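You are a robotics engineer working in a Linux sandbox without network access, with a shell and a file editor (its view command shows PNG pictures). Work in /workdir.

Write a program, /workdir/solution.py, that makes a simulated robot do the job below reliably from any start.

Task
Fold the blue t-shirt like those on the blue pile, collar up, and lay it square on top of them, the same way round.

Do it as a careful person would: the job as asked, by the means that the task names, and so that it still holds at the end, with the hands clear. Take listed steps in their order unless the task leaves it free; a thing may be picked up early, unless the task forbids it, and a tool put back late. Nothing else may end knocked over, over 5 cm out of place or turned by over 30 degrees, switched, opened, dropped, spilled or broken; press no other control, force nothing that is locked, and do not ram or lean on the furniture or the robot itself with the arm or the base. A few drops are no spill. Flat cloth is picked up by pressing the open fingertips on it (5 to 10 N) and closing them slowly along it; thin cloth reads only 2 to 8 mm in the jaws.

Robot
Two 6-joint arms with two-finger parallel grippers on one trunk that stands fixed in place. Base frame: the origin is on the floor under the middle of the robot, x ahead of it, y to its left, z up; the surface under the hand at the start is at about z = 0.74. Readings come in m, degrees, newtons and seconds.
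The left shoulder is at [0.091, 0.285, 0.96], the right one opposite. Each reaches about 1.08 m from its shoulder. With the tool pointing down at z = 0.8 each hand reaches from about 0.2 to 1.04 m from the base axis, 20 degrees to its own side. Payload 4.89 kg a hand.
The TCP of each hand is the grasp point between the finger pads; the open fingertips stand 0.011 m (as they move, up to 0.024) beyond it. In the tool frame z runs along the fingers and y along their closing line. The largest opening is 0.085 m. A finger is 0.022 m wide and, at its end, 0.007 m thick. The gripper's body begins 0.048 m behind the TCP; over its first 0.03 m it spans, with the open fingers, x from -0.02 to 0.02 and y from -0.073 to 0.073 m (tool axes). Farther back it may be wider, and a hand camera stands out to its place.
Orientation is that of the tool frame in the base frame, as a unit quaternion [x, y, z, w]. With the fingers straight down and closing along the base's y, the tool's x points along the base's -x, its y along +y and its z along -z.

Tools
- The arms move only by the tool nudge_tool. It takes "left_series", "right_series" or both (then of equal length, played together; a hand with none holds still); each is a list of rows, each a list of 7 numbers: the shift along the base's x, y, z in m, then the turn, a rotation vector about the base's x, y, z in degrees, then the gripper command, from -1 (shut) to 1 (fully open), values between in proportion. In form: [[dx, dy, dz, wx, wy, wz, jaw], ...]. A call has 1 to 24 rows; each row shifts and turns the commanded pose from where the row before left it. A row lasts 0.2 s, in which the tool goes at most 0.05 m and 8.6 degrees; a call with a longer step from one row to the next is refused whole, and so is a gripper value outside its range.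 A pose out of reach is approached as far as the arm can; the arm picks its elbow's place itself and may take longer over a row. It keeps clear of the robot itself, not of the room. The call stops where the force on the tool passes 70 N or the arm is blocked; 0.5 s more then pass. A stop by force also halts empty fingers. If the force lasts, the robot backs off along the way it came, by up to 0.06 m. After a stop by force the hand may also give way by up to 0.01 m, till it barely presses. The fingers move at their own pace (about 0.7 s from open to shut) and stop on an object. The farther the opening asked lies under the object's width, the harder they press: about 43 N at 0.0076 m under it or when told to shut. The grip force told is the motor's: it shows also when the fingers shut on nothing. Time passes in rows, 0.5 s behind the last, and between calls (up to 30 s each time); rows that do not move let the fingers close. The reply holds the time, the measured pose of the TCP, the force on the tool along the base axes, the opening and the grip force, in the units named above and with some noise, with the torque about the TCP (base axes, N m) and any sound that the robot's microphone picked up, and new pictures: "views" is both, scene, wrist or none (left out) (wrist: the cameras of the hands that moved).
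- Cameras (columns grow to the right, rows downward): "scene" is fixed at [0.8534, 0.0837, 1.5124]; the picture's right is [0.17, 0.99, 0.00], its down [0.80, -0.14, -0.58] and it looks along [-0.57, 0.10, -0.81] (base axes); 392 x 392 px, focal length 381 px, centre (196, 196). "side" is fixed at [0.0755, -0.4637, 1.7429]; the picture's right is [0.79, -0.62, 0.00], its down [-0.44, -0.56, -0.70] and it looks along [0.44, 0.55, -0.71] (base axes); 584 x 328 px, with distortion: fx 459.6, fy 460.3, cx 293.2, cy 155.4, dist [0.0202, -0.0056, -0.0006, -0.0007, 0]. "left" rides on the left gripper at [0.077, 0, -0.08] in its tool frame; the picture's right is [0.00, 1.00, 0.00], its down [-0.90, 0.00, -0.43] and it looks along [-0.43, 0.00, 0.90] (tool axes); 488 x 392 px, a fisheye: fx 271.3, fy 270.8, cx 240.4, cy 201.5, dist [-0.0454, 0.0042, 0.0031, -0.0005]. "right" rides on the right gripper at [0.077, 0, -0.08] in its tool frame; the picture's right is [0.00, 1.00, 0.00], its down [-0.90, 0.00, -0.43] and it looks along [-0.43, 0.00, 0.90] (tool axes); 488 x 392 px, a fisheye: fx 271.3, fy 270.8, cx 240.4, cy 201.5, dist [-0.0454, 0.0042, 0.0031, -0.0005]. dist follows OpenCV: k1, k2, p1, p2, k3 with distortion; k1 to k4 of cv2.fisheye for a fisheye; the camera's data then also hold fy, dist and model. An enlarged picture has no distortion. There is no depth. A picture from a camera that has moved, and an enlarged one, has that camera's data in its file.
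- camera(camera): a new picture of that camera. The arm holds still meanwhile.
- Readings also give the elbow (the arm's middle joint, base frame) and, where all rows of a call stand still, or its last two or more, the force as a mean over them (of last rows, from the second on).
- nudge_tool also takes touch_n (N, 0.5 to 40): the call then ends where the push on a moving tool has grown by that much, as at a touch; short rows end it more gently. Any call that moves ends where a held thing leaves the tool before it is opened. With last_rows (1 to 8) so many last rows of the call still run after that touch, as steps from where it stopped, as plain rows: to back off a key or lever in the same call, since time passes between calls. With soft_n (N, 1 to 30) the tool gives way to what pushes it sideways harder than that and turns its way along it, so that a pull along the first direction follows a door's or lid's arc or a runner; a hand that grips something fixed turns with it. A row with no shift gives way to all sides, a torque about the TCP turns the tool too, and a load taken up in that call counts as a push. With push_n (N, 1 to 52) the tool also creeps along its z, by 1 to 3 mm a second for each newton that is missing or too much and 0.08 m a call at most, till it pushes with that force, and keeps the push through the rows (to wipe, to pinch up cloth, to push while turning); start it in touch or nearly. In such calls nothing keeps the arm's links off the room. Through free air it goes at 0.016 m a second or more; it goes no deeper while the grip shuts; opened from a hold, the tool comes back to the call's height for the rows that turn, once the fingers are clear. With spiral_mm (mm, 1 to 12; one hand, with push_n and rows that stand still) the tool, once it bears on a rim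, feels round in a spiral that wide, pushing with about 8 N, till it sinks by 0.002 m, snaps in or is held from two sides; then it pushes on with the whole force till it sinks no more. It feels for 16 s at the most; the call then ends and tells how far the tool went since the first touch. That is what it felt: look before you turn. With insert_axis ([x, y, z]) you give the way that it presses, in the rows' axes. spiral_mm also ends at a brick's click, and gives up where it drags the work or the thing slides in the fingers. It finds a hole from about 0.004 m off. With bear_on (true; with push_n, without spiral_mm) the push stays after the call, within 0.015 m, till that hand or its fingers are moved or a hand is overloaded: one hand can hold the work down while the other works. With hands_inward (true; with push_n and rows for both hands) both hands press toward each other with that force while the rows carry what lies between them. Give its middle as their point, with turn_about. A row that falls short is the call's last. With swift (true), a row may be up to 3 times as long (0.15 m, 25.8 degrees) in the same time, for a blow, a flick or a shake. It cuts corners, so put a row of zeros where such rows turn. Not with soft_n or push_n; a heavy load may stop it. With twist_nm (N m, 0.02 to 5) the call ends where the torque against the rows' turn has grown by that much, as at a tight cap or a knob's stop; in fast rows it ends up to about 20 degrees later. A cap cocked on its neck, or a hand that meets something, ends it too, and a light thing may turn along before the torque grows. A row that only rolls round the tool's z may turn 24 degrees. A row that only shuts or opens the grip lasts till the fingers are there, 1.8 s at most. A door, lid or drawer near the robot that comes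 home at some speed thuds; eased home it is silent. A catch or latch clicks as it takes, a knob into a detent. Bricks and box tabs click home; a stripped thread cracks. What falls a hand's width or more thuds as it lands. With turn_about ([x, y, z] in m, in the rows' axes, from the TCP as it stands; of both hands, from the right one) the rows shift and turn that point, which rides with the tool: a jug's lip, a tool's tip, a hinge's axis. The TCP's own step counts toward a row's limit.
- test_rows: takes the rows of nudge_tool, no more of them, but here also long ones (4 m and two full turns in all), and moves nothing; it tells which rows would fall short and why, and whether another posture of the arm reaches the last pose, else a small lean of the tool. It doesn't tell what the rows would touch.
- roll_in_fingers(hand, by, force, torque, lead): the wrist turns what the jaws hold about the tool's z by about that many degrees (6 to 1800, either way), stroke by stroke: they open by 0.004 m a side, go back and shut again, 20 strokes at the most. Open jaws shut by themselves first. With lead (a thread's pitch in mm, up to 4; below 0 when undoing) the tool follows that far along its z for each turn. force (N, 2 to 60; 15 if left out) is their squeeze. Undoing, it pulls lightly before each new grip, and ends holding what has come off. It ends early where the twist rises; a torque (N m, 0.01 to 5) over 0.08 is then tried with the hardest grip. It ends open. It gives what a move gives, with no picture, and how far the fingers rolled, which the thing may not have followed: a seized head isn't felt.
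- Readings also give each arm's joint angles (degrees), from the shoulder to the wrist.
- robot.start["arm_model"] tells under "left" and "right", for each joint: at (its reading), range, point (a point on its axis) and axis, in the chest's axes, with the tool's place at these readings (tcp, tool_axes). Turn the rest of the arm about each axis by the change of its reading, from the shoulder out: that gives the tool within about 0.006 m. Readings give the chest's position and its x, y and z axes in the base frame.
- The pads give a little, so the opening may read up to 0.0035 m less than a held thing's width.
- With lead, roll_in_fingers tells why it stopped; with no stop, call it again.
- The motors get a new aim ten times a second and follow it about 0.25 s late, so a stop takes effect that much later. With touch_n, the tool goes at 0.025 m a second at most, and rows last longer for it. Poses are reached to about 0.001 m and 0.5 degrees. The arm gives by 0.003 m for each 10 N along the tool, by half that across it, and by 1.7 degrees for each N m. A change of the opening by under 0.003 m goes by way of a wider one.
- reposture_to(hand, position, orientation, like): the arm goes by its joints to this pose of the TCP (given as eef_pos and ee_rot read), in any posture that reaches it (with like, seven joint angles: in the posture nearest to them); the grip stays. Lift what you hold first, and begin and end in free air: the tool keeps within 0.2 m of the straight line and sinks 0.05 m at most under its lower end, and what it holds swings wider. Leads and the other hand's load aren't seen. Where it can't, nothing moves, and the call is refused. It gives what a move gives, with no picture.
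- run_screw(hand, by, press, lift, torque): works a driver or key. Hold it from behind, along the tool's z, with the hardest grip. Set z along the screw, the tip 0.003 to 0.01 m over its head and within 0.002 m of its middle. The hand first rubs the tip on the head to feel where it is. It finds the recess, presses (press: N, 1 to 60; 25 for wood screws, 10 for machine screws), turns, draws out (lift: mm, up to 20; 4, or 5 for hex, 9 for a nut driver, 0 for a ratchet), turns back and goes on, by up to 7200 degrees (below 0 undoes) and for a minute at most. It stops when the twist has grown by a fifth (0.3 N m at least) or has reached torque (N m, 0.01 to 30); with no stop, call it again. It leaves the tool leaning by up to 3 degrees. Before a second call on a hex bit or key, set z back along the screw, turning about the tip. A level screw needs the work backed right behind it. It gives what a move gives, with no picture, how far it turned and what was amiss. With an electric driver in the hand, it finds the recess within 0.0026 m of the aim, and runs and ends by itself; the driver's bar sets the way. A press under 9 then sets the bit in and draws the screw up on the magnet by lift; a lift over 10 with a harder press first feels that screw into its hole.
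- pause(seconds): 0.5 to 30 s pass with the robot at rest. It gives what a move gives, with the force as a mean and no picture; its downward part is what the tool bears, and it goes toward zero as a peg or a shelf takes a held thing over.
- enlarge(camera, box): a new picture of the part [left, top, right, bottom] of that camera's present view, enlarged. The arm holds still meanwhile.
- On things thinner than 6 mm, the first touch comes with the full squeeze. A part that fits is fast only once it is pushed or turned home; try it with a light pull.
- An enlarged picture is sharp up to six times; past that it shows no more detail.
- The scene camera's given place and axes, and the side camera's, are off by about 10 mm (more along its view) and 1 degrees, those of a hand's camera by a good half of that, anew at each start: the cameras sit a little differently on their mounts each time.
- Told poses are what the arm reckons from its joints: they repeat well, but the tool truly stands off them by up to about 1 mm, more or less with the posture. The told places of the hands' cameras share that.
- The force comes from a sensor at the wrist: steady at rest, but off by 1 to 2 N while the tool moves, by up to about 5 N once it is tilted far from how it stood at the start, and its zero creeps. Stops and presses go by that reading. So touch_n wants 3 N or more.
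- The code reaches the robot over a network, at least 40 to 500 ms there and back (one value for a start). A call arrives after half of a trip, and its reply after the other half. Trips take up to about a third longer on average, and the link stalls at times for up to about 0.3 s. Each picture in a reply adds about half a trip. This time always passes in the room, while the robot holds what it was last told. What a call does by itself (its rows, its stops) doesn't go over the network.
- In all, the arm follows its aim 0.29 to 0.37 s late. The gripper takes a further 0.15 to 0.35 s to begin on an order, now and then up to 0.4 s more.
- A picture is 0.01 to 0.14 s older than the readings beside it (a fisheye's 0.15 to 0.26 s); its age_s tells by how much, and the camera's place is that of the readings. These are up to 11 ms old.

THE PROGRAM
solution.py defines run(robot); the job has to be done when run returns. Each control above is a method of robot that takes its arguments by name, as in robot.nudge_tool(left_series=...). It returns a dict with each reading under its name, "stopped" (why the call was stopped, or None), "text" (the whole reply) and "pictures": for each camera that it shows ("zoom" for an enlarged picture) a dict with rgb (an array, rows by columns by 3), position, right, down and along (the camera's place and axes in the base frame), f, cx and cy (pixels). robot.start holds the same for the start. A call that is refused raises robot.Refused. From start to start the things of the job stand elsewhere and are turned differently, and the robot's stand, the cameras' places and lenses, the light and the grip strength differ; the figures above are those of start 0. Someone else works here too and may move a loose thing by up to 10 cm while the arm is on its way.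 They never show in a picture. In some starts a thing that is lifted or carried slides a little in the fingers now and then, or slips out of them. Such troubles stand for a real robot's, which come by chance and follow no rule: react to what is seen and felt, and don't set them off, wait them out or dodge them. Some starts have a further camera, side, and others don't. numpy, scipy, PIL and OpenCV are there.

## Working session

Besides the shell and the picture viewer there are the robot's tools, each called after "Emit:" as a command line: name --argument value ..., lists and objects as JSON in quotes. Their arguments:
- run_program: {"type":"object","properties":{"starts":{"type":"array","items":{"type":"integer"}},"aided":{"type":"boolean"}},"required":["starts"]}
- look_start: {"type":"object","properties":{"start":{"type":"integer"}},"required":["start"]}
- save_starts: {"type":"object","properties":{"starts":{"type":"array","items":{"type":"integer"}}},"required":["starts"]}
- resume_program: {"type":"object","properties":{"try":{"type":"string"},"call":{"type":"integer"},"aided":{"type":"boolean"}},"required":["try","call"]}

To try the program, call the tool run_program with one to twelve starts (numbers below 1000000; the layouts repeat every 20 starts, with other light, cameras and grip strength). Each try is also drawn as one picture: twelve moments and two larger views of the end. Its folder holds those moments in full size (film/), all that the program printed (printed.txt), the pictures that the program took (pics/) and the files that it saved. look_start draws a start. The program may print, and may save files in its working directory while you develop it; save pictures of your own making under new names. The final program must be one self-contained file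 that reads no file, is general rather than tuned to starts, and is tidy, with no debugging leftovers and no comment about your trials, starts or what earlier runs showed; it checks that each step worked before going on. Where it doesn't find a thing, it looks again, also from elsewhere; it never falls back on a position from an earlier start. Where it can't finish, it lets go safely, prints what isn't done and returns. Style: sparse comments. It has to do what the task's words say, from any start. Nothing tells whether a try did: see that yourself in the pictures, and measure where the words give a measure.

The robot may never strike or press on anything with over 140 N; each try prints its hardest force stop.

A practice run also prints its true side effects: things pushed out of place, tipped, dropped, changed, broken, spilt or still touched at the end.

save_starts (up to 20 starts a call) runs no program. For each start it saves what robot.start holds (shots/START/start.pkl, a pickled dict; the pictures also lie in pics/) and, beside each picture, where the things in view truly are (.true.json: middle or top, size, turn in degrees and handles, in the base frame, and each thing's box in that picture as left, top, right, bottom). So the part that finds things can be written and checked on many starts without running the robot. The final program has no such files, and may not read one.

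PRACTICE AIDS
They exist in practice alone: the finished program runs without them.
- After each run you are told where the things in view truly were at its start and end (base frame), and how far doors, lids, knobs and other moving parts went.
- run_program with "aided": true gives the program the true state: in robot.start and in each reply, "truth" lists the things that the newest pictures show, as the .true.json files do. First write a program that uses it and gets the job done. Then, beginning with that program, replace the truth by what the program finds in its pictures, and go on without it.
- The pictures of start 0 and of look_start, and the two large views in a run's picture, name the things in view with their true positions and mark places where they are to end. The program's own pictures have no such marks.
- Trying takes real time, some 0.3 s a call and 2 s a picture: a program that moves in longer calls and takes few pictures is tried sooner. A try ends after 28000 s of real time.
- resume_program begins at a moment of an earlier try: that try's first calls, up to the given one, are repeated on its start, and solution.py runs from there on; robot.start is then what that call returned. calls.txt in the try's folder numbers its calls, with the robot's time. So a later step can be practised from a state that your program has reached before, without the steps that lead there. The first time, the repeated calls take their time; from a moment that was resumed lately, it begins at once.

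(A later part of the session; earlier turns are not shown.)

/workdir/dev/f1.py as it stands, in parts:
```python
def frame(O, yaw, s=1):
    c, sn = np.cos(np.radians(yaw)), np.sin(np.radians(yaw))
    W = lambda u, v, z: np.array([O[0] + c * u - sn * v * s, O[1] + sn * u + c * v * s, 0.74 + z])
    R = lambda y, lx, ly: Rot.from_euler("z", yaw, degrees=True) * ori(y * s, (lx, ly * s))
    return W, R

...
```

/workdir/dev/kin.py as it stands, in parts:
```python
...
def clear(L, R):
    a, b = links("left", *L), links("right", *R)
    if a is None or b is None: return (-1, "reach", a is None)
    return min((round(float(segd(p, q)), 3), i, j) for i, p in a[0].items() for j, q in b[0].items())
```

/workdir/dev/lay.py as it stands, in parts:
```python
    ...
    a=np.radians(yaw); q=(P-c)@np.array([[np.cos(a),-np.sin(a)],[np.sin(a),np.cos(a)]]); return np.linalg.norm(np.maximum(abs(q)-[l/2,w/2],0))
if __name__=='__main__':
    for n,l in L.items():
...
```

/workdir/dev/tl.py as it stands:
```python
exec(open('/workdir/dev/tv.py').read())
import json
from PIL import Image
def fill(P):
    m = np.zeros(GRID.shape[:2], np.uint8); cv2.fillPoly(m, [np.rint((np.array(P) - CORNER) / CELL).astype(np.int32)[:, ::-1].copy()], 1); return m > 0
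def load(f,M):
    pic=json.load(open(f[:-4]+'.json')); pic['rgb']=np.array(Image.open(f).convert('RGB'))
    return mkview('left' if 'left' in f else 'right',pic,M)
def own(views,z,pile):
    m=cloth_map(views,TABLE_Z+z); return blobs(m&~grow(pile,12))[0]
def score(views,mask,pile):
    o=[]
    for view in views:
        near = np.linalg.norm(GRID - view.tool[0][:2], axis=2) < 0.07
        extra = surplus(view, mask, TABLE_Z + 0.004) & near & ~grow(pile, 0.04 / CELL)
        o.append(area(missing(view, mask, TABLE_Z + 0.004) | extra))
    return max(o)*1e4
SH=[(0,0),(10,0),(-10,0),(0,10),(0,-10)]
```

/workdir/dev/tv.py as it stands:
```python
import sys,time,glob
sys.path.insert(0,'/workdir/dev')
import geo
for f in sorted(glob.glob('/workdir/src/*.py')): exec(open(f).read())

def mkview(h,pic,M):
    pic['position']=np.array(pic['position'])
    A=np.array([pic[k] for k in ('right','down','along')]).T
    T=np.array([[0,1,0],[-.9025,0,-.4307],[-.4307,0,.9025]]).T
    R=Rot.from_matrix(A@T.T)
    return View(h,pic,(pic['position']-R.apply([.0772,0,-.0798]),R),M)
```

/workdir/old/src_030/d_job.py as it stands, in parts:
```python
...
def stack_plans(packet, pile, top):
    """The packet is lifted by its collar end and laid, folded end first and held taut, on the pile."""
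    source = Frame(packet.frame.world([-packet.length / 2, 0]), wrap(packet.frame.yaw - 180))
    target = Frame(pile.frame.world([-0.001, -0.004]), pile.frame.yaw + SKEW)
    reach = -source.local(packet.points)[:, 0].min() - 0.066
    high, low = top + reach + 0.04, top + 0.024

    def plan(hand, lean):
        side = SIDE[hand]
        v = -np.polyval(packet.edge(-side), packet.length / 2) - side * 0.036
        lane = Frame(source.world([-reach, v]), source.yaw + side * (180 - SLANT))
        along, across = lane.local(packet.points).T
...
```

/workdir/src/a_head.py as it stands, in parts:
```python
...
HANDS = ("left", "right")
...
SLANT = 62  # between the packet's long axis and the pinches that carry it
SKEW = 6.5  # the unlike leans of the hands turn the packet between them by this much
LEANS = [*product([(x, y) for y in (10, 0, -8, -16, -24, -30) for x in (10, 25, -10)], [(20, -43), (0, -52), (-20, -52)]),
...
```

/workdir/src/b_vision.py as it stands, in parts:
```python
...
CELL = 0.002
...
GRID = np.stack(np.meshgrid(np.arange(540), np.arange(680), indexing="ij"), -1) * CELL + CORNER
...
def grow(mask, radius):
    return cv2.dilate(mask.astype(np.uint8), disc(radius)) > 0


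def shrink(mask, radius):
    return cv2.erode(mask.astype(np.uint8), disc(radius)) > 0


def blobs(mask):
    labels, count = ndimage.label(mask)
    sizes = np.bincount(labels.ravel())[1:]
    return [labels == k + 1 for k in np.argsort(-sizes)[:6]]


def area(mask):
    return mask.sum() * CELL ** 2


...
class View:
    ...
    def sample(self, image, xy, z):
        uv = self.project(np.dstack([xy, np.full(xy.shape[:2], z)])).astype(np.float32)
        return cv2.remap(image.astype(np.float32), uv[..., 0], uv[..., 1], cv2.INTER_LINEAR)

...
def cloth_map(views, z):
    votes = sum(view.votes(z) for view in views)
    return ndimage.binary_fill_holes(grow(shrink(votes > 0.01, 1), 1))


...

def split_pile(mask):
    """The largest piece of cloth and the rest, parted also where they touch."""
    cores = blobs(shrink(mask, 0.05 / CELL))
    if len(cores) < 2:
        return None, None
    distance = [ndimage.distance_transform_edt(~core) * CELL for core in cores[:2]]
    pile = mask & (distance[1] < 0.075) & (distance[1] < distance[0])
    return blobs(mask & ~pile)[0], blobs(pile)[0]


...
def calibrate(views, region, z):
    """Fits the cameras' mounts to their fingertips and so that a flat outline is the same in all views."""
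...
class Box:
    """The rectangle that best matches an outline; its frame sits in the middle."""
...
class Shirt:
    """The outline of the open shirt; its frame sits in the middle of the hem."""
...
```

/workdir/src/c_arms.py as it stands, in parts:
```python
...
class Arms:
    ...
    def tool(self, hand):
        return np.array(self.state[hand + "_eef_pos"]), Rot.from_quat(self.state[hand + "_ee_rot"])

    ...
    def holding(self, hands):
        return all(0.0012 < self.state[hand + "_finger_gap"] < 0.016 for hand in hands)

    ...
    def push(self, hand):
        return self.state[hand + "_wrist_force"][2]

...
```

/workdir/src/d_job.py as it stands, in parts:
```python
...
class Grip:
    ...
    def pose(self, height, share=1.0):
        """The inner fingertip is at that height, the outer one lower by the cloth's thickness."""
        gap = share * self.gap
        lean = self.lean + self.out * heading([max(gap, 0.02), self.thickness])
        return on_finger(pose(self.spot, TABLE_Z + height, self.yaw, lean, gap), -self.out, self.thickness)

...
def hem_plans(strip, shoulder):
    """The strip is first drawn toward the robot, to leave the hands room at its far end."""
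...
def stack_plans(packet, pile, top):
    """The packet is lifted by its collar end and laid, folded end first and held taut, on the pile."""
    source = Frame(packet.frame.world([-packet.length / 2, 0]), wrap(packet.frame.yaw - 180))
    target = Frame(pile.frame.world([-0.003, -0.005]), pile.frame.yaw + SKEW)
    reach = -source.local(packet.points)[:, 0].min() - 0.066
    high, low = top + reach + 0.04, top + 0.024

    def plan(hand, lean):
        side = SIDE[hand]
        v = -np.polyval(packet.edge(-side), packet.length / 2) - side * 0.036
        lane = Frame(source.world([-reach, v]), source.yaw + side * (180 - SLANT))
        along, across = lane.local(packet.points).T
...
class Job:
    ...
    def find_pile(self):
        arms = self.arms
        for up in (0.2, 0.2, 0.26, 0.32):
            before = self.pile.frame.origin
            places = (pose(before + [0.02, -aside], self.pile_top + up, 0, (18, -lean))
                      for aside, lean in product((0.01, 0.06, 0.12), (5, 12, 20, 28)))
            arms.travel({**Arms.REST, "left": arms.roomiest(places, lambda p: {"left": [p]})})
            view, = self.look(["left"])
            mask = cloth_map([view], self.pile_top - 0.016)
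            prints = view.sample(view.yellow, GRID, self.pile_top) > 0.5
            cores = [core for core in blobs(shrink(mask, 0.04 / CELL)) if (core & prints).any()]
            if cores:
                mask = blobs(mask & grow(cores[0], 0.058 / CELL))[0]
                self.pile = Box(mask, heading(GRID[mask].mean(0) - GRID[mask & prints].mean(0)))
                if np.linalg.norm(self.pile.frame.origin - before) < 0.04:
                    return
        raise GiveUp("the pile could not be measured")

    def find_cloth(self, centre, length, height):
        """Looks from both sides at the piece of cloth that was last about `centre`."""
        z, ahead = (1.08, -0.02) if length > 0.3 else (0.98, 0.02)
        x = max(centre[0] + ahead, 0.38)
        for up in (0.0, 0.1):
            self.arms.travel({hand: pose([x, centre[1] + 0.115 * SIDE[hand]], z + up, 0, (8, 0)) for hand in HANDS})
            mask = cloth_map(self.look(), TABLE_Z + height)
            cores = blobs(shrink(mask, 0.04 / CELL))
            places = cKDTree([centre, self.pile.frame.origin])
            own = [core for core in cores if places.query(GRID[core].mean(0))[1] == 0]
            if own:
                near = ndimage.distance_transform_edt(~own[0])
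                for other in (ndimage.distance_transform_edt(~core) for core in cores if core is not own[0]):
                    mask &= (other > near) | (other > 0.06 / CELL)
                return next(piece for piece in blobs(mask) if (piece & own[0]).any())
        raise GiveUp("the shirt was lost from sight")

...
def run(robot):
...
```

```bash
cd /workdir; for d in runs/03[12]_*; do echo -n "$(basename $d) "; awk '{printf "%s", ($4=="camera"?"C":".")}' $d/calls.txt; echo; done; cat runs/031_start9417/printed.txt
```

```text
031_start1001 .CC.CC.CC.C.C.CC.......CC.CC.......CC.CC.......CC.CC.C........CC.C..CC.......C.......C..
031_start10618 .CC.CC.CC.C.CC.......CC.CC.......CC.CC........CC.CC.C.........CC.C..CC.......C.......C..
031_start11813 .CC.CC.CC.C.CC........CC.CC.......CC.CC........CC.CC.C.........CC.C..CC.......C.......C..
031_start13002 .CC.CC.CC.C.C.......CC.CC.......CC.CC.......CC.CC.......CC.CC.C........CC.C..CC.......C.......C..
031_start14210 .CC.CC.CC.C.C......CC.CC........CC.CC.......CC.CC.......CC.CC.C........CC.C..CC.......C.......C..
031_start2203 .CC.CC.CC.C.CC.......CC.CC.......CC.CC........CC.CC.C.........CC.C..CC.......C.......C..
031_start3408 .CC.CC.CC.C.CC........CC.CC.......CC.CC........CC.CC.C.........CC.C..CC.......C.......C..
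031_start4609 .CC.CC.CC.C.CC........CC.CC.......CC.CC.CC.CC........CC.CC.C.........CC.C..CC.......C.......C..
031_start5811 .CC.CC.CC.C.CC........CC.CC........CC.CC........CC.CC.C.........CC.C..CC.......C.......C..
031_start7014 .CC.CC.CC.C.CC........CC.CC.......CC.CC........CC.CC.C.........CC.C..CC.......C........C..
031_start8216 .CC.CC.CC.C.C.CC........CC.CC.......CC.CC........CC.CC.C.........CC.C..CC.......C.......C..
031_start9417 .CC.CC.CC.C.C........CC.C........CC.CC........CC.C........CC.CC........CC.CC........CC.CC.C.........CC.C..CC........C.......C..
032_start15400 .CC.CC.CC.C.CC.......CC.CC.......CC.CC.......CC.CC.C........CC.C..CC......C.......C..
032_start16604 .CC.CC.CC.C.CC.........CC.CC........CC.CC.........CC.CC.C.........CC.C..CC........C........C..
032_start17805 .CC.CC.CC.C.CC.......CC.CC.......CC.CC........CC.CC.C.........CC.C..CC.......C.......C..
032_start19006 .CC.CC.CC.C.CC.......CC.CC.......CC.CC........CC.CC.C.........CC.C..CC.......C.......C..
032_start21207 .CC.CC.CC.C.CC........CC.CC.......CC.CC........CC.CC.C.........CC.C..CC.......C.......C..
032_start22412 .CC.CC.CC.C.C.......CC.CC.......CC.CC........CC.CC........CC.CC.C.........CC.C..CC.......C.......C..
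032_start23615 .CC.CC.CC.C.C.......CC.CC........CC.CC.......CC.CC........CC.CC.C.........CC.C..CC.......C.......C..
032_start24819 .CC.CC.CC.C.CC........CC.CC........CC.CC........CC.CC.C.........CC.C........CC.C..CC.......C.......C..
032_start26021 .CC.CC.CC.C.C.CC........CC.CC.......CC.CC........CC.CC.C.........CC.C..CC.......C.......C..
032_start27229 .CC.CC.CC.C.CC........CC.CC.......CC.CC........CC.CC.C.........CC.C..CC.......C.......C..
032_start28430 .CC.CC.CC.C.C.......CC.CC.......CC.CC.......CC.CC.......CC.CC.C.........CC.C..CC.......C.......C..
032_start29636 .CC.CC.CC.C.C.CC........CC.CC.......CC.CC.........CC.CC.C.........CC.C..CC.......C.......C..
The shirt lies folded on the pile.
```

View /workdir/runs/031_start9417/film.png

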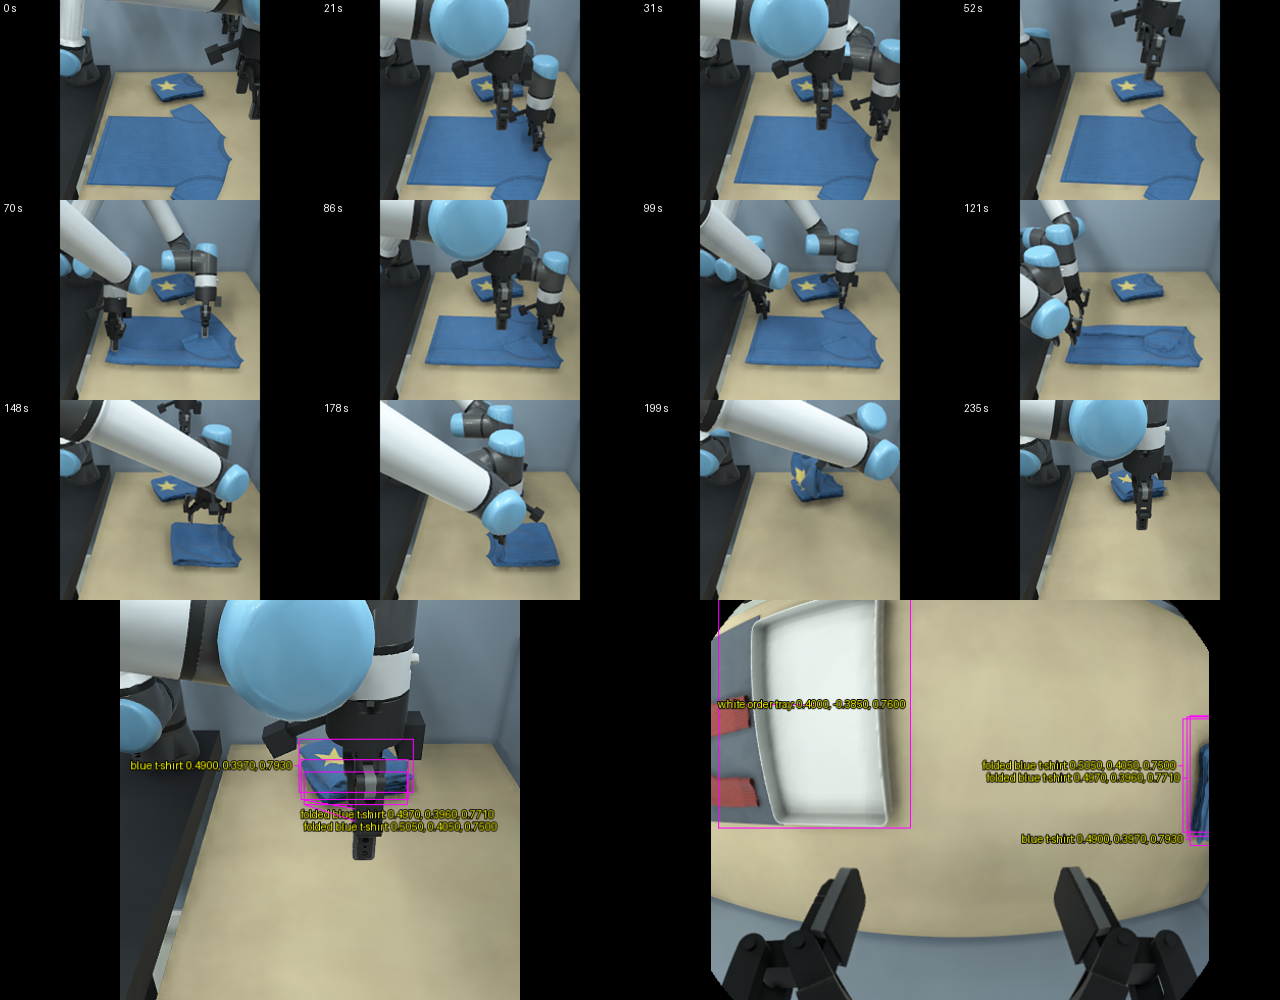

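```bash
cd /workdir; cat > dev/seq.py <<'E'
import sys,glob,cv2,numpy as np
ims=[]
for spec in sys.argv[1:]:
    d,a,b=spec.split(':'); fs=[f for f in sorted(glob.glob(f'/workdir/runs/{d}/pics/*.png')) if '/000_' not in f][int(a):int(b)]
    for f in fs:
        im=cv2.resize(cv2.imread(f),(390,314)); cv2.putText(im,d[9:]+' '+f.split('/')[-1][:-4],(3,16),0,.55,(0,0,255),2); ims.append(im)
while len(ims)%4: ims.append(0*ims[0])
cv2.imwrite('/workdir/my/q.png',np.vstack([np.hstack(ims[i:i+4]) for i in range(0,len(ims),4)]))
E
python3 dev/seq.py 031_start4609:13:21 032_start24819:19:27
```

```text
(no output)
```

View /workdir/my/q.png

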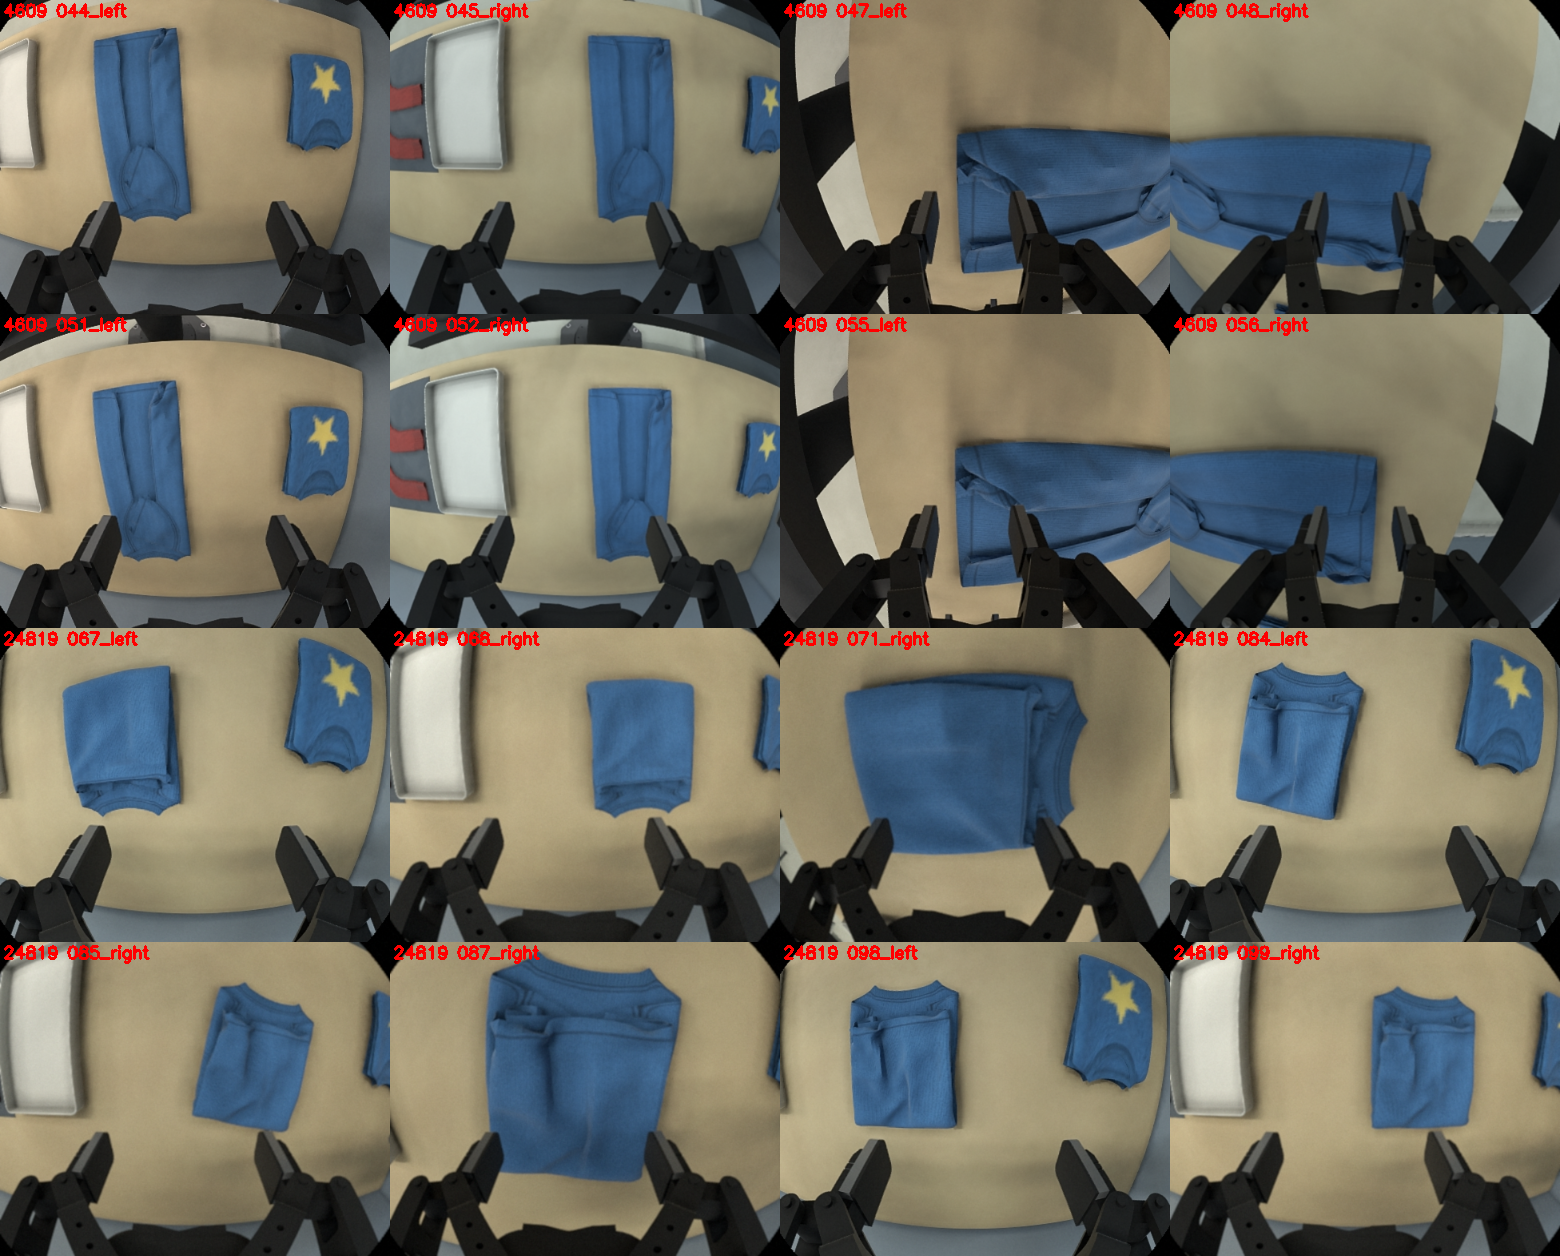

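```bash
cd /workdir; cat > dev/t16.py <<'E'
exec(open('/workdir/dev/tl.py').read())
d='/workdir/runs/031_start4609'
M={h:np.zeros(6) for h in HANDS}
fs=[f for f in sorted(glob.glob(d+'/pics/*.png')) if '/000_' not in f]
views=[load(f,M) for f in fs[:6]]
s,p=split_pile(cloth_map(views,.742)); calibrate(views,grow(s,15)&~grow(p,20),.742)
out=[]
for k in (13,17):
    vs=[load(f,M) for f in fs[k:k+2]]; m=own(vs,.004,p); b=Box(m,0); print(b.frame.origin,b.frame.yaw,b.length,b.width)
    pl=next(hem_plans(b,.02)); print({h:x[0].spot for h,x in pl.items()}, [load(f,M).tool[0] for f in fs[k+2:k+4]])
    for v in vs:
        im=np.clip(v.sample(np.asarray(v.pic['rgb']),GRID,.744),0,255).astype(np.uint8)[...,::-1].copy(); im[m&~shrink(m,1)]=(0,0,255); out.append(cv2.resize(im[60:400,180:340],None,fx=2.4,fy=2.4))
cv2.imwrite('/workdir/my/q.png',np.hstack(out))
E
python3 dev/t16.py; sed -n 32,46p runs/031_start4609/calls.txt
```

```text
[0.54504649 0.00997625] 4.051729320480181 0.4318409538017907 0.18395177066110097
{'left': array([0.35526497, 0.0694379 ]), 'right': array([ 0.36322312, -0.07597124])} [array([0.33416306, 0.06825552, 0.82971004]), array([ 0.38738172, -0.07490263,  0.82978727])]
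[0.54516896 0.00969608] 3.8981218576958607 0.4313809392589052 0.18264557222414662
{'left': array([0.3552976 , 0.06932904]), 'right': array([ 0.36347641, -0.07529501])} [array([0.3341346 , 0.06879384, 0.83077513]), array([ 0.34125967, -0.07754052,  0.82983787])]
32 52.1 s nudge_tool
33 54.9 s nudge_tool
34 57.8 s nudge_tool
35 57.9 s camera
36 58.1 s camera
37 62.5 s nudge_tool
38 62.6 s camera
39 62.8 s camera
40 67.2 s nudge_tool
41 67.3 s camera
42 67.7 s camera
43 72.0 s nudge_tool
44 72.2 s camera
45 72.3 s camera
46 73.7 s nudge_tool
```

View /workdir/my/q.png

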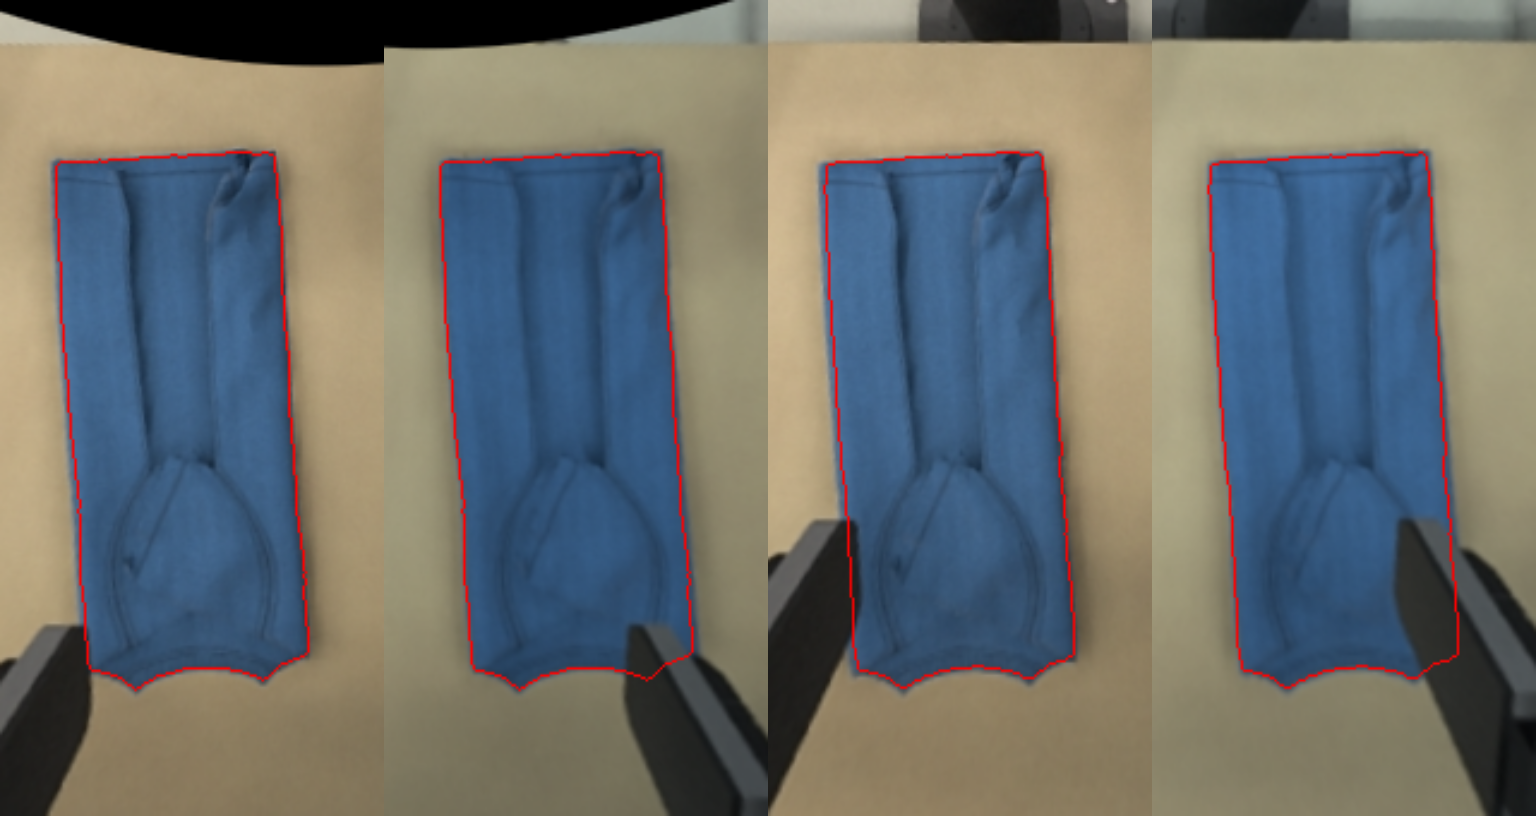

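```bash
cd /workdir; cat dev/tv.py | head -20; cat > dev/t16.py <<'E'
exec(open('/workdir/dev/tl.py').read())
d='/workdir/runs/031_start4609'
M={h:np.zeros(6) for h in HANDS}
fs=[f for f in sorted(glob.glob(d+'/pics/*.png')) if '/000_' not in f]
views=[load(f,M) for f in fs[:6]]
s,p=split_pile(cloth_map(views,.742)); calibrate(views,grow(s,15)&~grow(p,20),.742)
vs=[load(f,M) for f in fs[13:15]]
rng=np.random.default_rng(0); M0={h:m.copy() for h,m in M.items()}
for t in range(30):
    for h in M: M[h]=M0[h]+(t>0)*rng.normal(0,2e-4,6)
    mask=cloth_map(vs,.744); cores=blobs(shrink(mask,20))
    m=next(q for q in blobs(mask) if (q&cores[0]).any()); b=Box(m,3)
    pl=next(hem_plans(b,.02)); print([(c.sum(),GRID[c].mean(0).round(2)) for c in cores],{h:x[0].spot.round(3) for h,x in pl.items()},pl['right'][0].pose(.07).round(3))
E
python3 dev/t16.py
```

```text
import sys,time,glob
sys.path.insert(0,'/workdir/dev')
import geo
for f in sorted(glob.glob('/workdir/src/*.py')): exec(open(f).read())

def mkview(h,pic,M):
    pic['position']=np.array(pic['position'])
    A=np.array([pic[k] for k in ('right','down','along')]).T
    T=np.array([[0,1,0],[-.9025,0,-.4307],[-.4307,0,.9025]]).T
    R=Rot.from_matrix(A@T.T)
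    return View(h,pic,(pic['position']-R.apply([.0772,0,-.0798]),R),M)
[(np.int64(9239), array([0.54, 0.01])), (np.int64(4107), array([0.47, 0.44]))] {'left': array([0.355, 0.069]), 'right': array([ 0.363, -0.076])} [ 3.4200e-01 -7.7000e-02  8.0700e-01  9.4052e+01 -3.8630e+00 -3.2810e+00
  4.2000e-02]
[(np.int64(9213), array([0.54, 0.01])), (np.int64(4093), array([0.47, 0.44]))] {'left': array([0.355, 0.07 ]), 'right': array([ 0.363, -0.076])} [ 3.4200e-01 -7.7000e-02  8.0700e-01  9.3981e+01 -3.8680e+00 -3.2760e+00
  4.2000e-02]
[(np.int64(9230), array([0.54, 0.01])), (np.int64(4101), array([0.47, 0.44]))] {'left': array([0.355, 0.07 ]), 'right': array([ 0.363, -0.076])} [ 3.4200e-01 -7.7000e-02  8.0700e-01  9.4023e+01 -3.8650e+00 -3.2790e+00
  4.2000e-02]
[(np.int64(9251), array([0.54, 0.01])), (np.int64(4108), array([0.47, 0.44]))] {'left': array([0.355, 0.07 ]), 'right': array([ 0.363, -0.076])} [ 3.4200e-01 -7.7000e-02  8.0700e-01  9.4081e+01 -3.8620e+00 -3.2830e+00
  4.2000e-02]
[(np.int64(9218), array([0.54, 0.01])), (np.int64(4092), array([0.47, 0.44]))] {'left': array([0.355, 0.07 ]), 'right': array([ 0.363, -0.076])} [ 3.4200e-01 -7.7000e-02  8.0700e-01  9.4018e+01 -3.8650e+00 -3.2790e+00
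  4.2000e-02]
[(np.int64(9236), array([0.54, 0.01])), (np.int64(4117), array([0.47, 0.44]))] {'left': array([0.355, 0.069]), 'right': array([ 0.363, -0.076])} [ 3.4200e-01 -7.8000e-02  8.0700e-01  9.4068e+01 -3.8630e+00 -3.2820e+00
  4.2000e-02]
[(np.int64(9207), array([0.54, 0.01])), (np.int64(4082), array([0.47, 0.44]))] {'left': array([0.355, 0.07 ]), 'right': array([ 0.363, -0.076])} [ 3.4200e-01 -7.7000e-02  8.0700e-01  9.3996e+01 -3.8670e+00 -3.2770e+00
  4.2000e-02]
[(np.int64(9258), array([0.54, 0.01])), (np.int64(4110), array([0.47, 0.44]))] {'left': array([0.355, 0.07 ]), 'right': array([ 0.363, -0.076])} [ 3.4200e-01 -7.7000e-02  8.0700e-01  9.4057e+01 -3.8630e+00 -3.2820e+00
  4.2000e-02]
[(np.int64(9225), array([0.54, 0.01])), (np.int64(4105), array([0.47, 0.44]))] {'left': array([0.355, 0.069]), 'right': array([ 0.363, -0.076])} [ 3.4200e-01 -7.8000e-02  8.0700e-01  9.4065e+01 -3.8630e+00 -3.2820e+00
  4.2000e-02]
[(np.int64(9236), array([0.54, 0.01])), (np.int64(4103), array([0.47, 0.44]))] {'left': array([0.355, 0.069]), 'right': array([ 0.363, -0.076])} [ 3.4200e-01 -7.7000e-02  8.0700e-01  9.4088e+01 -3.8610e+00 -3.2840e+00
  4.2000e-02]
[(np.int64(9229), array([0.54, 0.01])), (np.int64(4118), array([0.47, 0.44]))] {'left': array([0.355, 0.069]), 'right': array([ 0.363, -0.076])} [ 3.4200e-01 -7.8000e-02  8.0700e-01  9.4092e+01 -3.8610e+00 -3.2840e+00
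  4.2000e-02]
[(np.int64(9269), array([0.54, 0.01])), (np.int64(4113), array([0.47, 0.44]))] {'left': array([0.355, 0.07 ]), 'right': array([ 0.363, -0.076])} [ 3.4200e-01 -7.7000e-02  8.0700e-01  9.4063e+01 -3.8630e+00 -3.2820e+00
  4.2000e-02]
[(np.int64(9227), array([0.54, 0.01])), (np.int64(4101), array([0.47, 0.44]))] {'left': array([0.355, 0.069]), 'right': array([ 0.363, -0.076])} [ 3.4200e-01 -7.7000e-02  8.0700e-01  9.4017e+01 -3.8650e+00 -3.2790e+00
  4.2000e-02]
[(np.int64(9205), array([0.54, 0.01])), (np.int64(4072), array([0.47, 0.44]))] {'left': array([0.355, 0.069]), 'right': array([ 0.363, -0.076])} [ 3.4200e-01 -7.7000e-02  8.0700e-01  9.4004e+01 -3.8660e+00 -3.2780e+00
  4.2000e-02]
[(np.int64(9224), array([0.54, 0.01])), (np.int64(4131), array([0.47, 0.44]))] {'left': array([0.355, 0.069]), 'right': array([ 0.363, -0.076])} [ 3.4200e-01 -7.7000e-02  8.0700e-01  9.4086e+01 -3.8610e+00 -3.2830e+00
  4.2000e-02]
[(np.int64(9219), array([0.54, 0.01])), (np.int64(4091), array([0.47, 0.44]))] {'left': array([0.355, 0.07 ]), 'right': array([ 0.363, -0.076])} [ 3.4200e-01 -7.7000e-02  8.0700e-01  9.4005e+01 -3.8660e+00 -3.2780e+00
  4.2000e-02]
[(np.int64(9254), array([0.54, 0.01])), (np.int64(4135), array([0.47, 0.44])), (np.int64(1), array([ 0.37, -0.05]))] {'left': array([0.355, 0.069]), 'right': array([ 0.363, -0.076])} [ 3.420e-01 -7.700e-02  8.070e-01  9.409e+01 -3.861e+00 -3.284e+00
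  4.200e-02]
[(np.int64(9195), array([0.54, 0.01])), (np.int64(4079), array([0.47, 0.44]))] {'left': array([0.355, 0.07 ]), 'right': array([ 0.363, -0.076])} [ 3.4200e-01 -7.7000e-02  8.0700e-01  9.3975e+01 -3.8680e+00 -3.2760e+00
  4.2000e-02]
[(np.int64(9273), array([0.54, 0.01])), (np.int64(4118), array([0.47, 0.44]))] {'left': array([0.355, 0.07 ]), 'right': array([ 0.363, -0.076])} [ 3.4200e-01 -7.7000e-02  8.0700e-01  9.4045e+01 -3.8640e+00 -3.2810e+00
  4.2000e-02]
[(np.int64(9206), array([0.54, 0.01])), (np.int64(4122), array([0.47, 0.44]))] {'left': array([0.355, 0.069]), 'right': array([ 0.363, -0.076])} [ 3.4200e-01 -7.8000e-02  8.0700e-01  9.4043e+01 -3.8640e+00 -3.2810e+00
  4.2000e-02]
[(np.int64(9230), array([0.54, 0.01])), (np.int64(4104), array([0.47, 0.44]))] {'left': array([0.355, 0.07 ]), 'right': array([ 0.363, -0.076])} [ 3.4200e-01 -7.7000e-02  8.0700e-01  9.4013e+01 -3.8660e+00 -3.2790e+00
  4.2000e-02]
[(np.int64(9231), array([0.54, 0.01])), (np.int64(4099), array([0.47, 0.44]))] {'left': array([0.355, 0.069]), 'right': array([ 0.363, -0.076])} [ 3.4200e-01 -7.7000e-02  8.0700e-01  9.4078e+01 -3.8620e+00 -3.2830e+00
  4.2000e-02]
[(np.int64(9237), array([0.54, 0.01])), (np.int64(4131), array([0.47, 0.44]))] {'left': array([0.355, 0.069]), 'right': array([ 0.363, -0.076])} [ 3.4200e-01 -7.8000e-02  8.0700e-01  9.4102e+01 -3.8610e+00 -3.2850e+00
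  4.2000e-02]
[(np.int64(9256), array([0.54, 0.01])), (np.int64(4137), array([0.47, 0.44]))] {'left': array([0.355, 0.069]), 'right': array([ 0.363, -0.076])} [ 3.4200e-01 -7.7000e-02  8.0700e-01  9.4088e+01 -3.8610e+00 -3.2840e+00
  4.2000e-02]
[(np.int64(9218), array([0.54, 0.01])), (np.int64(4100), array([0.47, 0.44]))] {'left': array([0.355, 0.069]), 'right': array([ 0.363, -0.076])} [ 3.4200e-01 -7.7000e-02  8.0700e-01  9.4049e+01 -3.8640e+00 -3.2810e+00
  4.2000e-02]
[(np.int64(9183), array([0.54, 0.01])), (np.int64(4091), array([0.47, 0.44]))] {'left': array([0.355, 0.069]), 'right': array([ 0.363, -0.076])} [ 3.4200e-01 -7.7000e-02  8.0700e-01  9.3999e+01 -3.8660e+00 -3.2780e+00
  4.2000e-02]
[(np.int64(9222), array([0.54, 0.01])), (np.int64(4105), array([0.47, 0.44]))] {'left': array([0.355, 0.07 ]), 'right': array([ 0.363, -0.076])} [ 3.4200e-01 -7.7000e-02  8.0700e-01  9.4004e+01 -3.8660e+00 -3.2780e+00
  4.2000e-02]
[(np.int64(9234), array([0.54, 0.01])), (np.int64(4114), array([0.47, 0.44]))] {'left': array([0.355, 0.069]), 'right': array([ 0.363, -0.076])} [ 3.4200e-01 -7.7000e-02  8.0700e-01  9.4011e+01 -3.8660e+00 -3.2780e+00
  4.2000e-02]
[(np.int64(9212), array([0.54, 0.01])), (np.int64(4107), array([0.47, 0.44]))] {'left': array([0.355, 0.069]), 'right': array([ 0.363, -0.076])} [ 3.4200e-01 -7.8000e-02  8.0700e-01  9.4033e+01 -3.8650e+00 -3.2800e+00
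  4.2000e-02]
[(np.int64(9262), array([0.54, 0.01])), (np.int64(4134), array([0.47, 0.44]))] {'left': array([0.355, 0.07 ]), 'right': array([ 0.363, -0.076])} [ 3.420e-01 -7.700e-02  8.070e-01  9.407e+01 -3.862e+00 -3.282e+00
  4.200e-02]
```

```bash
cd /workdir; python3 - <<'E'
def sub(f,a,b):
    s=open(f).read(); assert s.count(a)==1,(f,a); open(f,'w').write(s.replace(a,b))
d='src/d_job.py'; b='src/b_vision.py'
sub(b,'''def split_pile(mask):
    """The largest piece of cloth and the rest, parted also where they touch."""
    cores = blobs(shrink(mask, 0.05 / CELL))
''','''def cores_of(mask, depth):
    """What lies that deep inside the mask: one core for each piece of cloth, also where they touch."""
    return [core for core in blobs(shrink(mask, depth / CELL)) if area(core) > 4e-4]


def split_pile(mask):
    cores = cores_of(mask, 0.05)
''')
sub(d,'[core for core in blobs(shrink(mask, 0.04 / CELL)) if','[core for core in cores_of(mask, 0.04) if')
sub(d,'cores = blobs(shrink(mask, 0.04 / CELL))','cores = cores_of(mask, 0.04)')
sub(d,'[-0.003, -0.005]','[-0.001, -0.004]')
sub('src/a_head.py','SKEW = 6.5','SKEW = 6')
E
cat > dev/replay.py <<'E'
import os
os.environ['OMP_NUM_THREADS']=os.environ['OPENBLAS_NUM_THREADS']='1'
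exec(open('/workdir/dev/tl.py').read())
import sys,io,contextlib,traceback
cv2.setNumThreads(1)
class Diverged(Exception): pass
class Fake:
    class Refused(Exception): pass
    def __init__(s):
        s.p={'left':np.array([.5556,.3951,1.0129]),'right':np.array([.5495,-.111,.9946])}; s.r={h:Rot.from_quat([0,1,0,0]) for h in HANDS}; s.g={h:.085 for h in HANDS}; s.f=0; s.start=s.state()
    def state(s):
        o={'stopped':None}
        for h in HANDS: o.update({h+'_eef_pos':s.p[h].tolist(),h+'_ee_rot':s.r[h].as_quat().tolist(),h+'_finger_gap':max(s.g[h],.004),h+'_wrist_force':[0,0,s.f]})
        return o
    def nudge_tool(s,push_n=0,**k):
        for h in HANDS:
            rows=k.get(h+'_series',[]); assert len(rows)<=24
            for r in rows:
                if np.linalg.norm(r[:3])>.05 or np.linalg.norm(r[3:6])>8.6: raise Diverged(f'long row {r}')
                s.p[h]=s.p[h]+r[:3]; s.r[h]=Rot.from_rotvec(r[3:6],degrees=True)*s.r[h]; s.g[h]=(r[6]+1)*.0425
        s.f=push_n; return s.state()
def replay(d,seed,amp):
    rng=np.random.default_rng(seed); fs=[f for f in sorted(glob.glob(d+'/pics/*.png')) if '/000_' not in f]; worst=[0,'']
    gain={h:np.exp(rng.normal(0,.12*amp)+rng.normal(0,.025*amp,3)) for h in HANDS}
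    def look(job,hands=HANDS):
        out=[]
        for h in hands:
            if not fs: raise Diverged('out of pictures')
            f=fs.pop(0)
            if h not in f: raise Diverged('other hand at '+f[-14:])
            pic=json.load(open(f[:-4]+'.json')); im=np.array(Image.open(f).convert('RGB'))
            pic['rgb']=np.clip(im*gain[h]+rng.normal(0,2*amp,im.shape),0,255).astype(np.uint8)
            v=mkview(h,pic,job.mounts); e=np.linalg.norm(v.tool[0]-job.arms.tool(h)[0])
            if e>worst[0]: worst[:]=e,f[-14:]
            out.append(v)
        return out
    Job.look=look; buf=io.StringIO()
    try:
        with contextlib.redirect_stdout(buf): run(Fake())
        msg=buf.getvalue().strip()
    except Diverged as e: msg='DIVERGED '+str(e)+' '+'>'.join(x.name for x in traceback.extract_tb(e.__traceback__)[2:])
    print(d[14:],seed,'worst %.0f %s'%(worst[0]*1000,worst[1]),'left',len(fs),msg,flush=True)
if __name__=='__main__':
    for seed in map(int,sys.argv[3:]):
        for d in sorted(glob.glob('/workdir/runs/'+sys.argv[1]+'*')): replay(d,seed*1000+int(d.split('start')[1])%997,float(sys.argv[2]))
E
(timeout 560 python3 dev/replay.py 031 1 1 2 3 4 5 > my/r1.txt 2>&1 &) ; timeout 560 python3 dev/replay.py 032 1 1 2 3 4 5 > my/r2.txt 2>&1; sleep 10; cat my/r1.txt my/r2.txt | wc -l; cat my/r1.txt my/r2.txt | awk '$4>8 || !/lies folded/' | sort
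```

```text
119
031_start1001 1004 worst 9 /100_right.png left 0 The shirt lies folded on the pile.
031_start1001 2004 worst 9 /100_right.png left 0 The shirt lies folded on the pile.
031_start1001 4004 worst 9 /100_right.png left 0 The shirt lies folded on the pile.
031_start1001 5004 worst 9 /100_right.png left 0 The shirt lies folded on the pile.
031_start11813 5846 worst 9 /098_right.png left 0 The shirt lies folded on the pile.
031_start13002 1041 worst 10 /109_right.png left 0 The shirt lies folded on the pile.
031_start13002 2041 worst 11 /109_right.png left 0 The shirt lies folded on the pile.
031_start13002 3041 worst 11 /109_right.png left 0 The shirt lies folded on the pile.
031_start13002 4041 worst 9 /109_right.png left 0 The shirt lies folded on the pile.
031_start13002 5041 worst 11 /109_right.png left 0 The shirt lies folded on the pile.
031_start2203 1209 worst 10 /097_right.png left 0 The shirt lies folded on the pile.
031_start2203 2209 worst 10 /097_right.png left 0 The shirt lies folded on the pile.
031_start2203 3209 worst 10 /097_right.png left 0 The shirt lies folded on the pile.
031_start2203 4209 worst 10 /097_right.png left 0 The shirt lies folded on the pile.
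031_start2203 5209 worst 10 /097_right.png left 0 The shirt lies folded on the pile.
031_start4609 1621 worst 47 /048_right.png left 0 The shirt lies folded on the pile.
031_start4609 2621 worst 47 /048_right.png left 0 The shirt lies folded on the pile.
031_start4609 3621 worst 47 /048_right.png left 0 The shirt lies folded on the pile.
031_start4609 4621 worst 47 /048_right.png left 0 The shirt lies folded on the pile.
031_start4609 5621 worst 47 /048_right.png left 0 The shirt lies folded on the pile.
031_start5811 1826 worst 9 /102_right.png left 0 The shirt lies folded on the pile.
031_start5811 2826 worst 9 /102_right.png left 0 The shirt lies folded on the pile.
031_start5811 3826 worst 9 /102_right.png left 0 The shirt lies folded on the pile.
031_start5811 4826 worst 9 /102_right.png left 0 The shirt lies folded on the pile.
031_start5811 5826 worst 9 /102_right.png left 0 The shirt lies folded on the pile.
031_start7014 5035 worst 336 s/088_left.png left 2 DIVERGED other hand at /089_right.png stack>find_pile>look
031_start8216 1240 worst 9 /100_right.png left 0 The shirt lies folded on the pile.
031_start8216 4240 worst 9 /100_right.png left 0 The shirt lies folded on the pile.
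031_start8216 5240 worst 9 /100_right.png left 0 The shirt lies folded on the pile.
032_start19006 5063 worst 3 /097_right.png left 0 DIVERGED out of pictures inspect>find_pile>look
032_start26021 2099 worst 326 s/013_left.png left 22 DIVERGED other hand at s/015_left.png survey>look
032_start26021 3099 worst 326 s/013_left.png left 22 DIVERGED other hand at s/015_left.png survey>look
```

```bash
cd /workdir; cat > dev/t17.py <<'E'
__name__='x'
exec(open('/workdir/dev/replay.py').read())
V=[]
_mk=mkview
def mkview(*a):
    v=_mk(*a); V.append(v); return v
_cal=calibrate
def calibrate(*a):
    r=_cal(*a); print('cal',r); return r
_sh=surface_height
def surface_height(*a):
    r=_sh(*a); print('level',r); return r
_S=Shirt.__init__
def i(s,m): _S(s,m); print('asym',s.asymmetry)
Shirt.__init__=i
ims=[]
def draw(v):
    im=np.asarray(v.pic['rgb'])[...,::-1].copy(); o=0*im; o[v.table]=(90,90,90); o[v.cloth]=(255,0,0); o[v.yellow]=(0,255,255)
    ims.extend([cv2.resize(im,(390,314)),cv2.resize(o,(390,314))])
replay('/workdir/runs/031_start7014',5035,1); draw(V[-2]); V.clear()
replay('/workdir/runs/032_start19006',5063,1); draw(V[-1]); V.clear()
replay('/workdir/runs/032_start26021',2099,1); [draw(v) for v in V[:6]]
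cv2.imwrite('/workdir/my/q.png',np.vstack([np.hstack(ims[i:i+4]) for i in range(0,len(ims),4)]))
E
python3 dev/t17.py
```

```text
031_start7014 5035 worst 336 s/088_left.png left 2 DIVERGED other hand at /089_right.png stack>find_pile>look
032_start19006 5063 worst 3 /097_right.png left 0 DIVERGED out of pictures inspect>find_pile>look
032_start26021 2099 worst 326 s/013_left.png left 22 DIVERGED other hand at s/015_left.png survey>look
```

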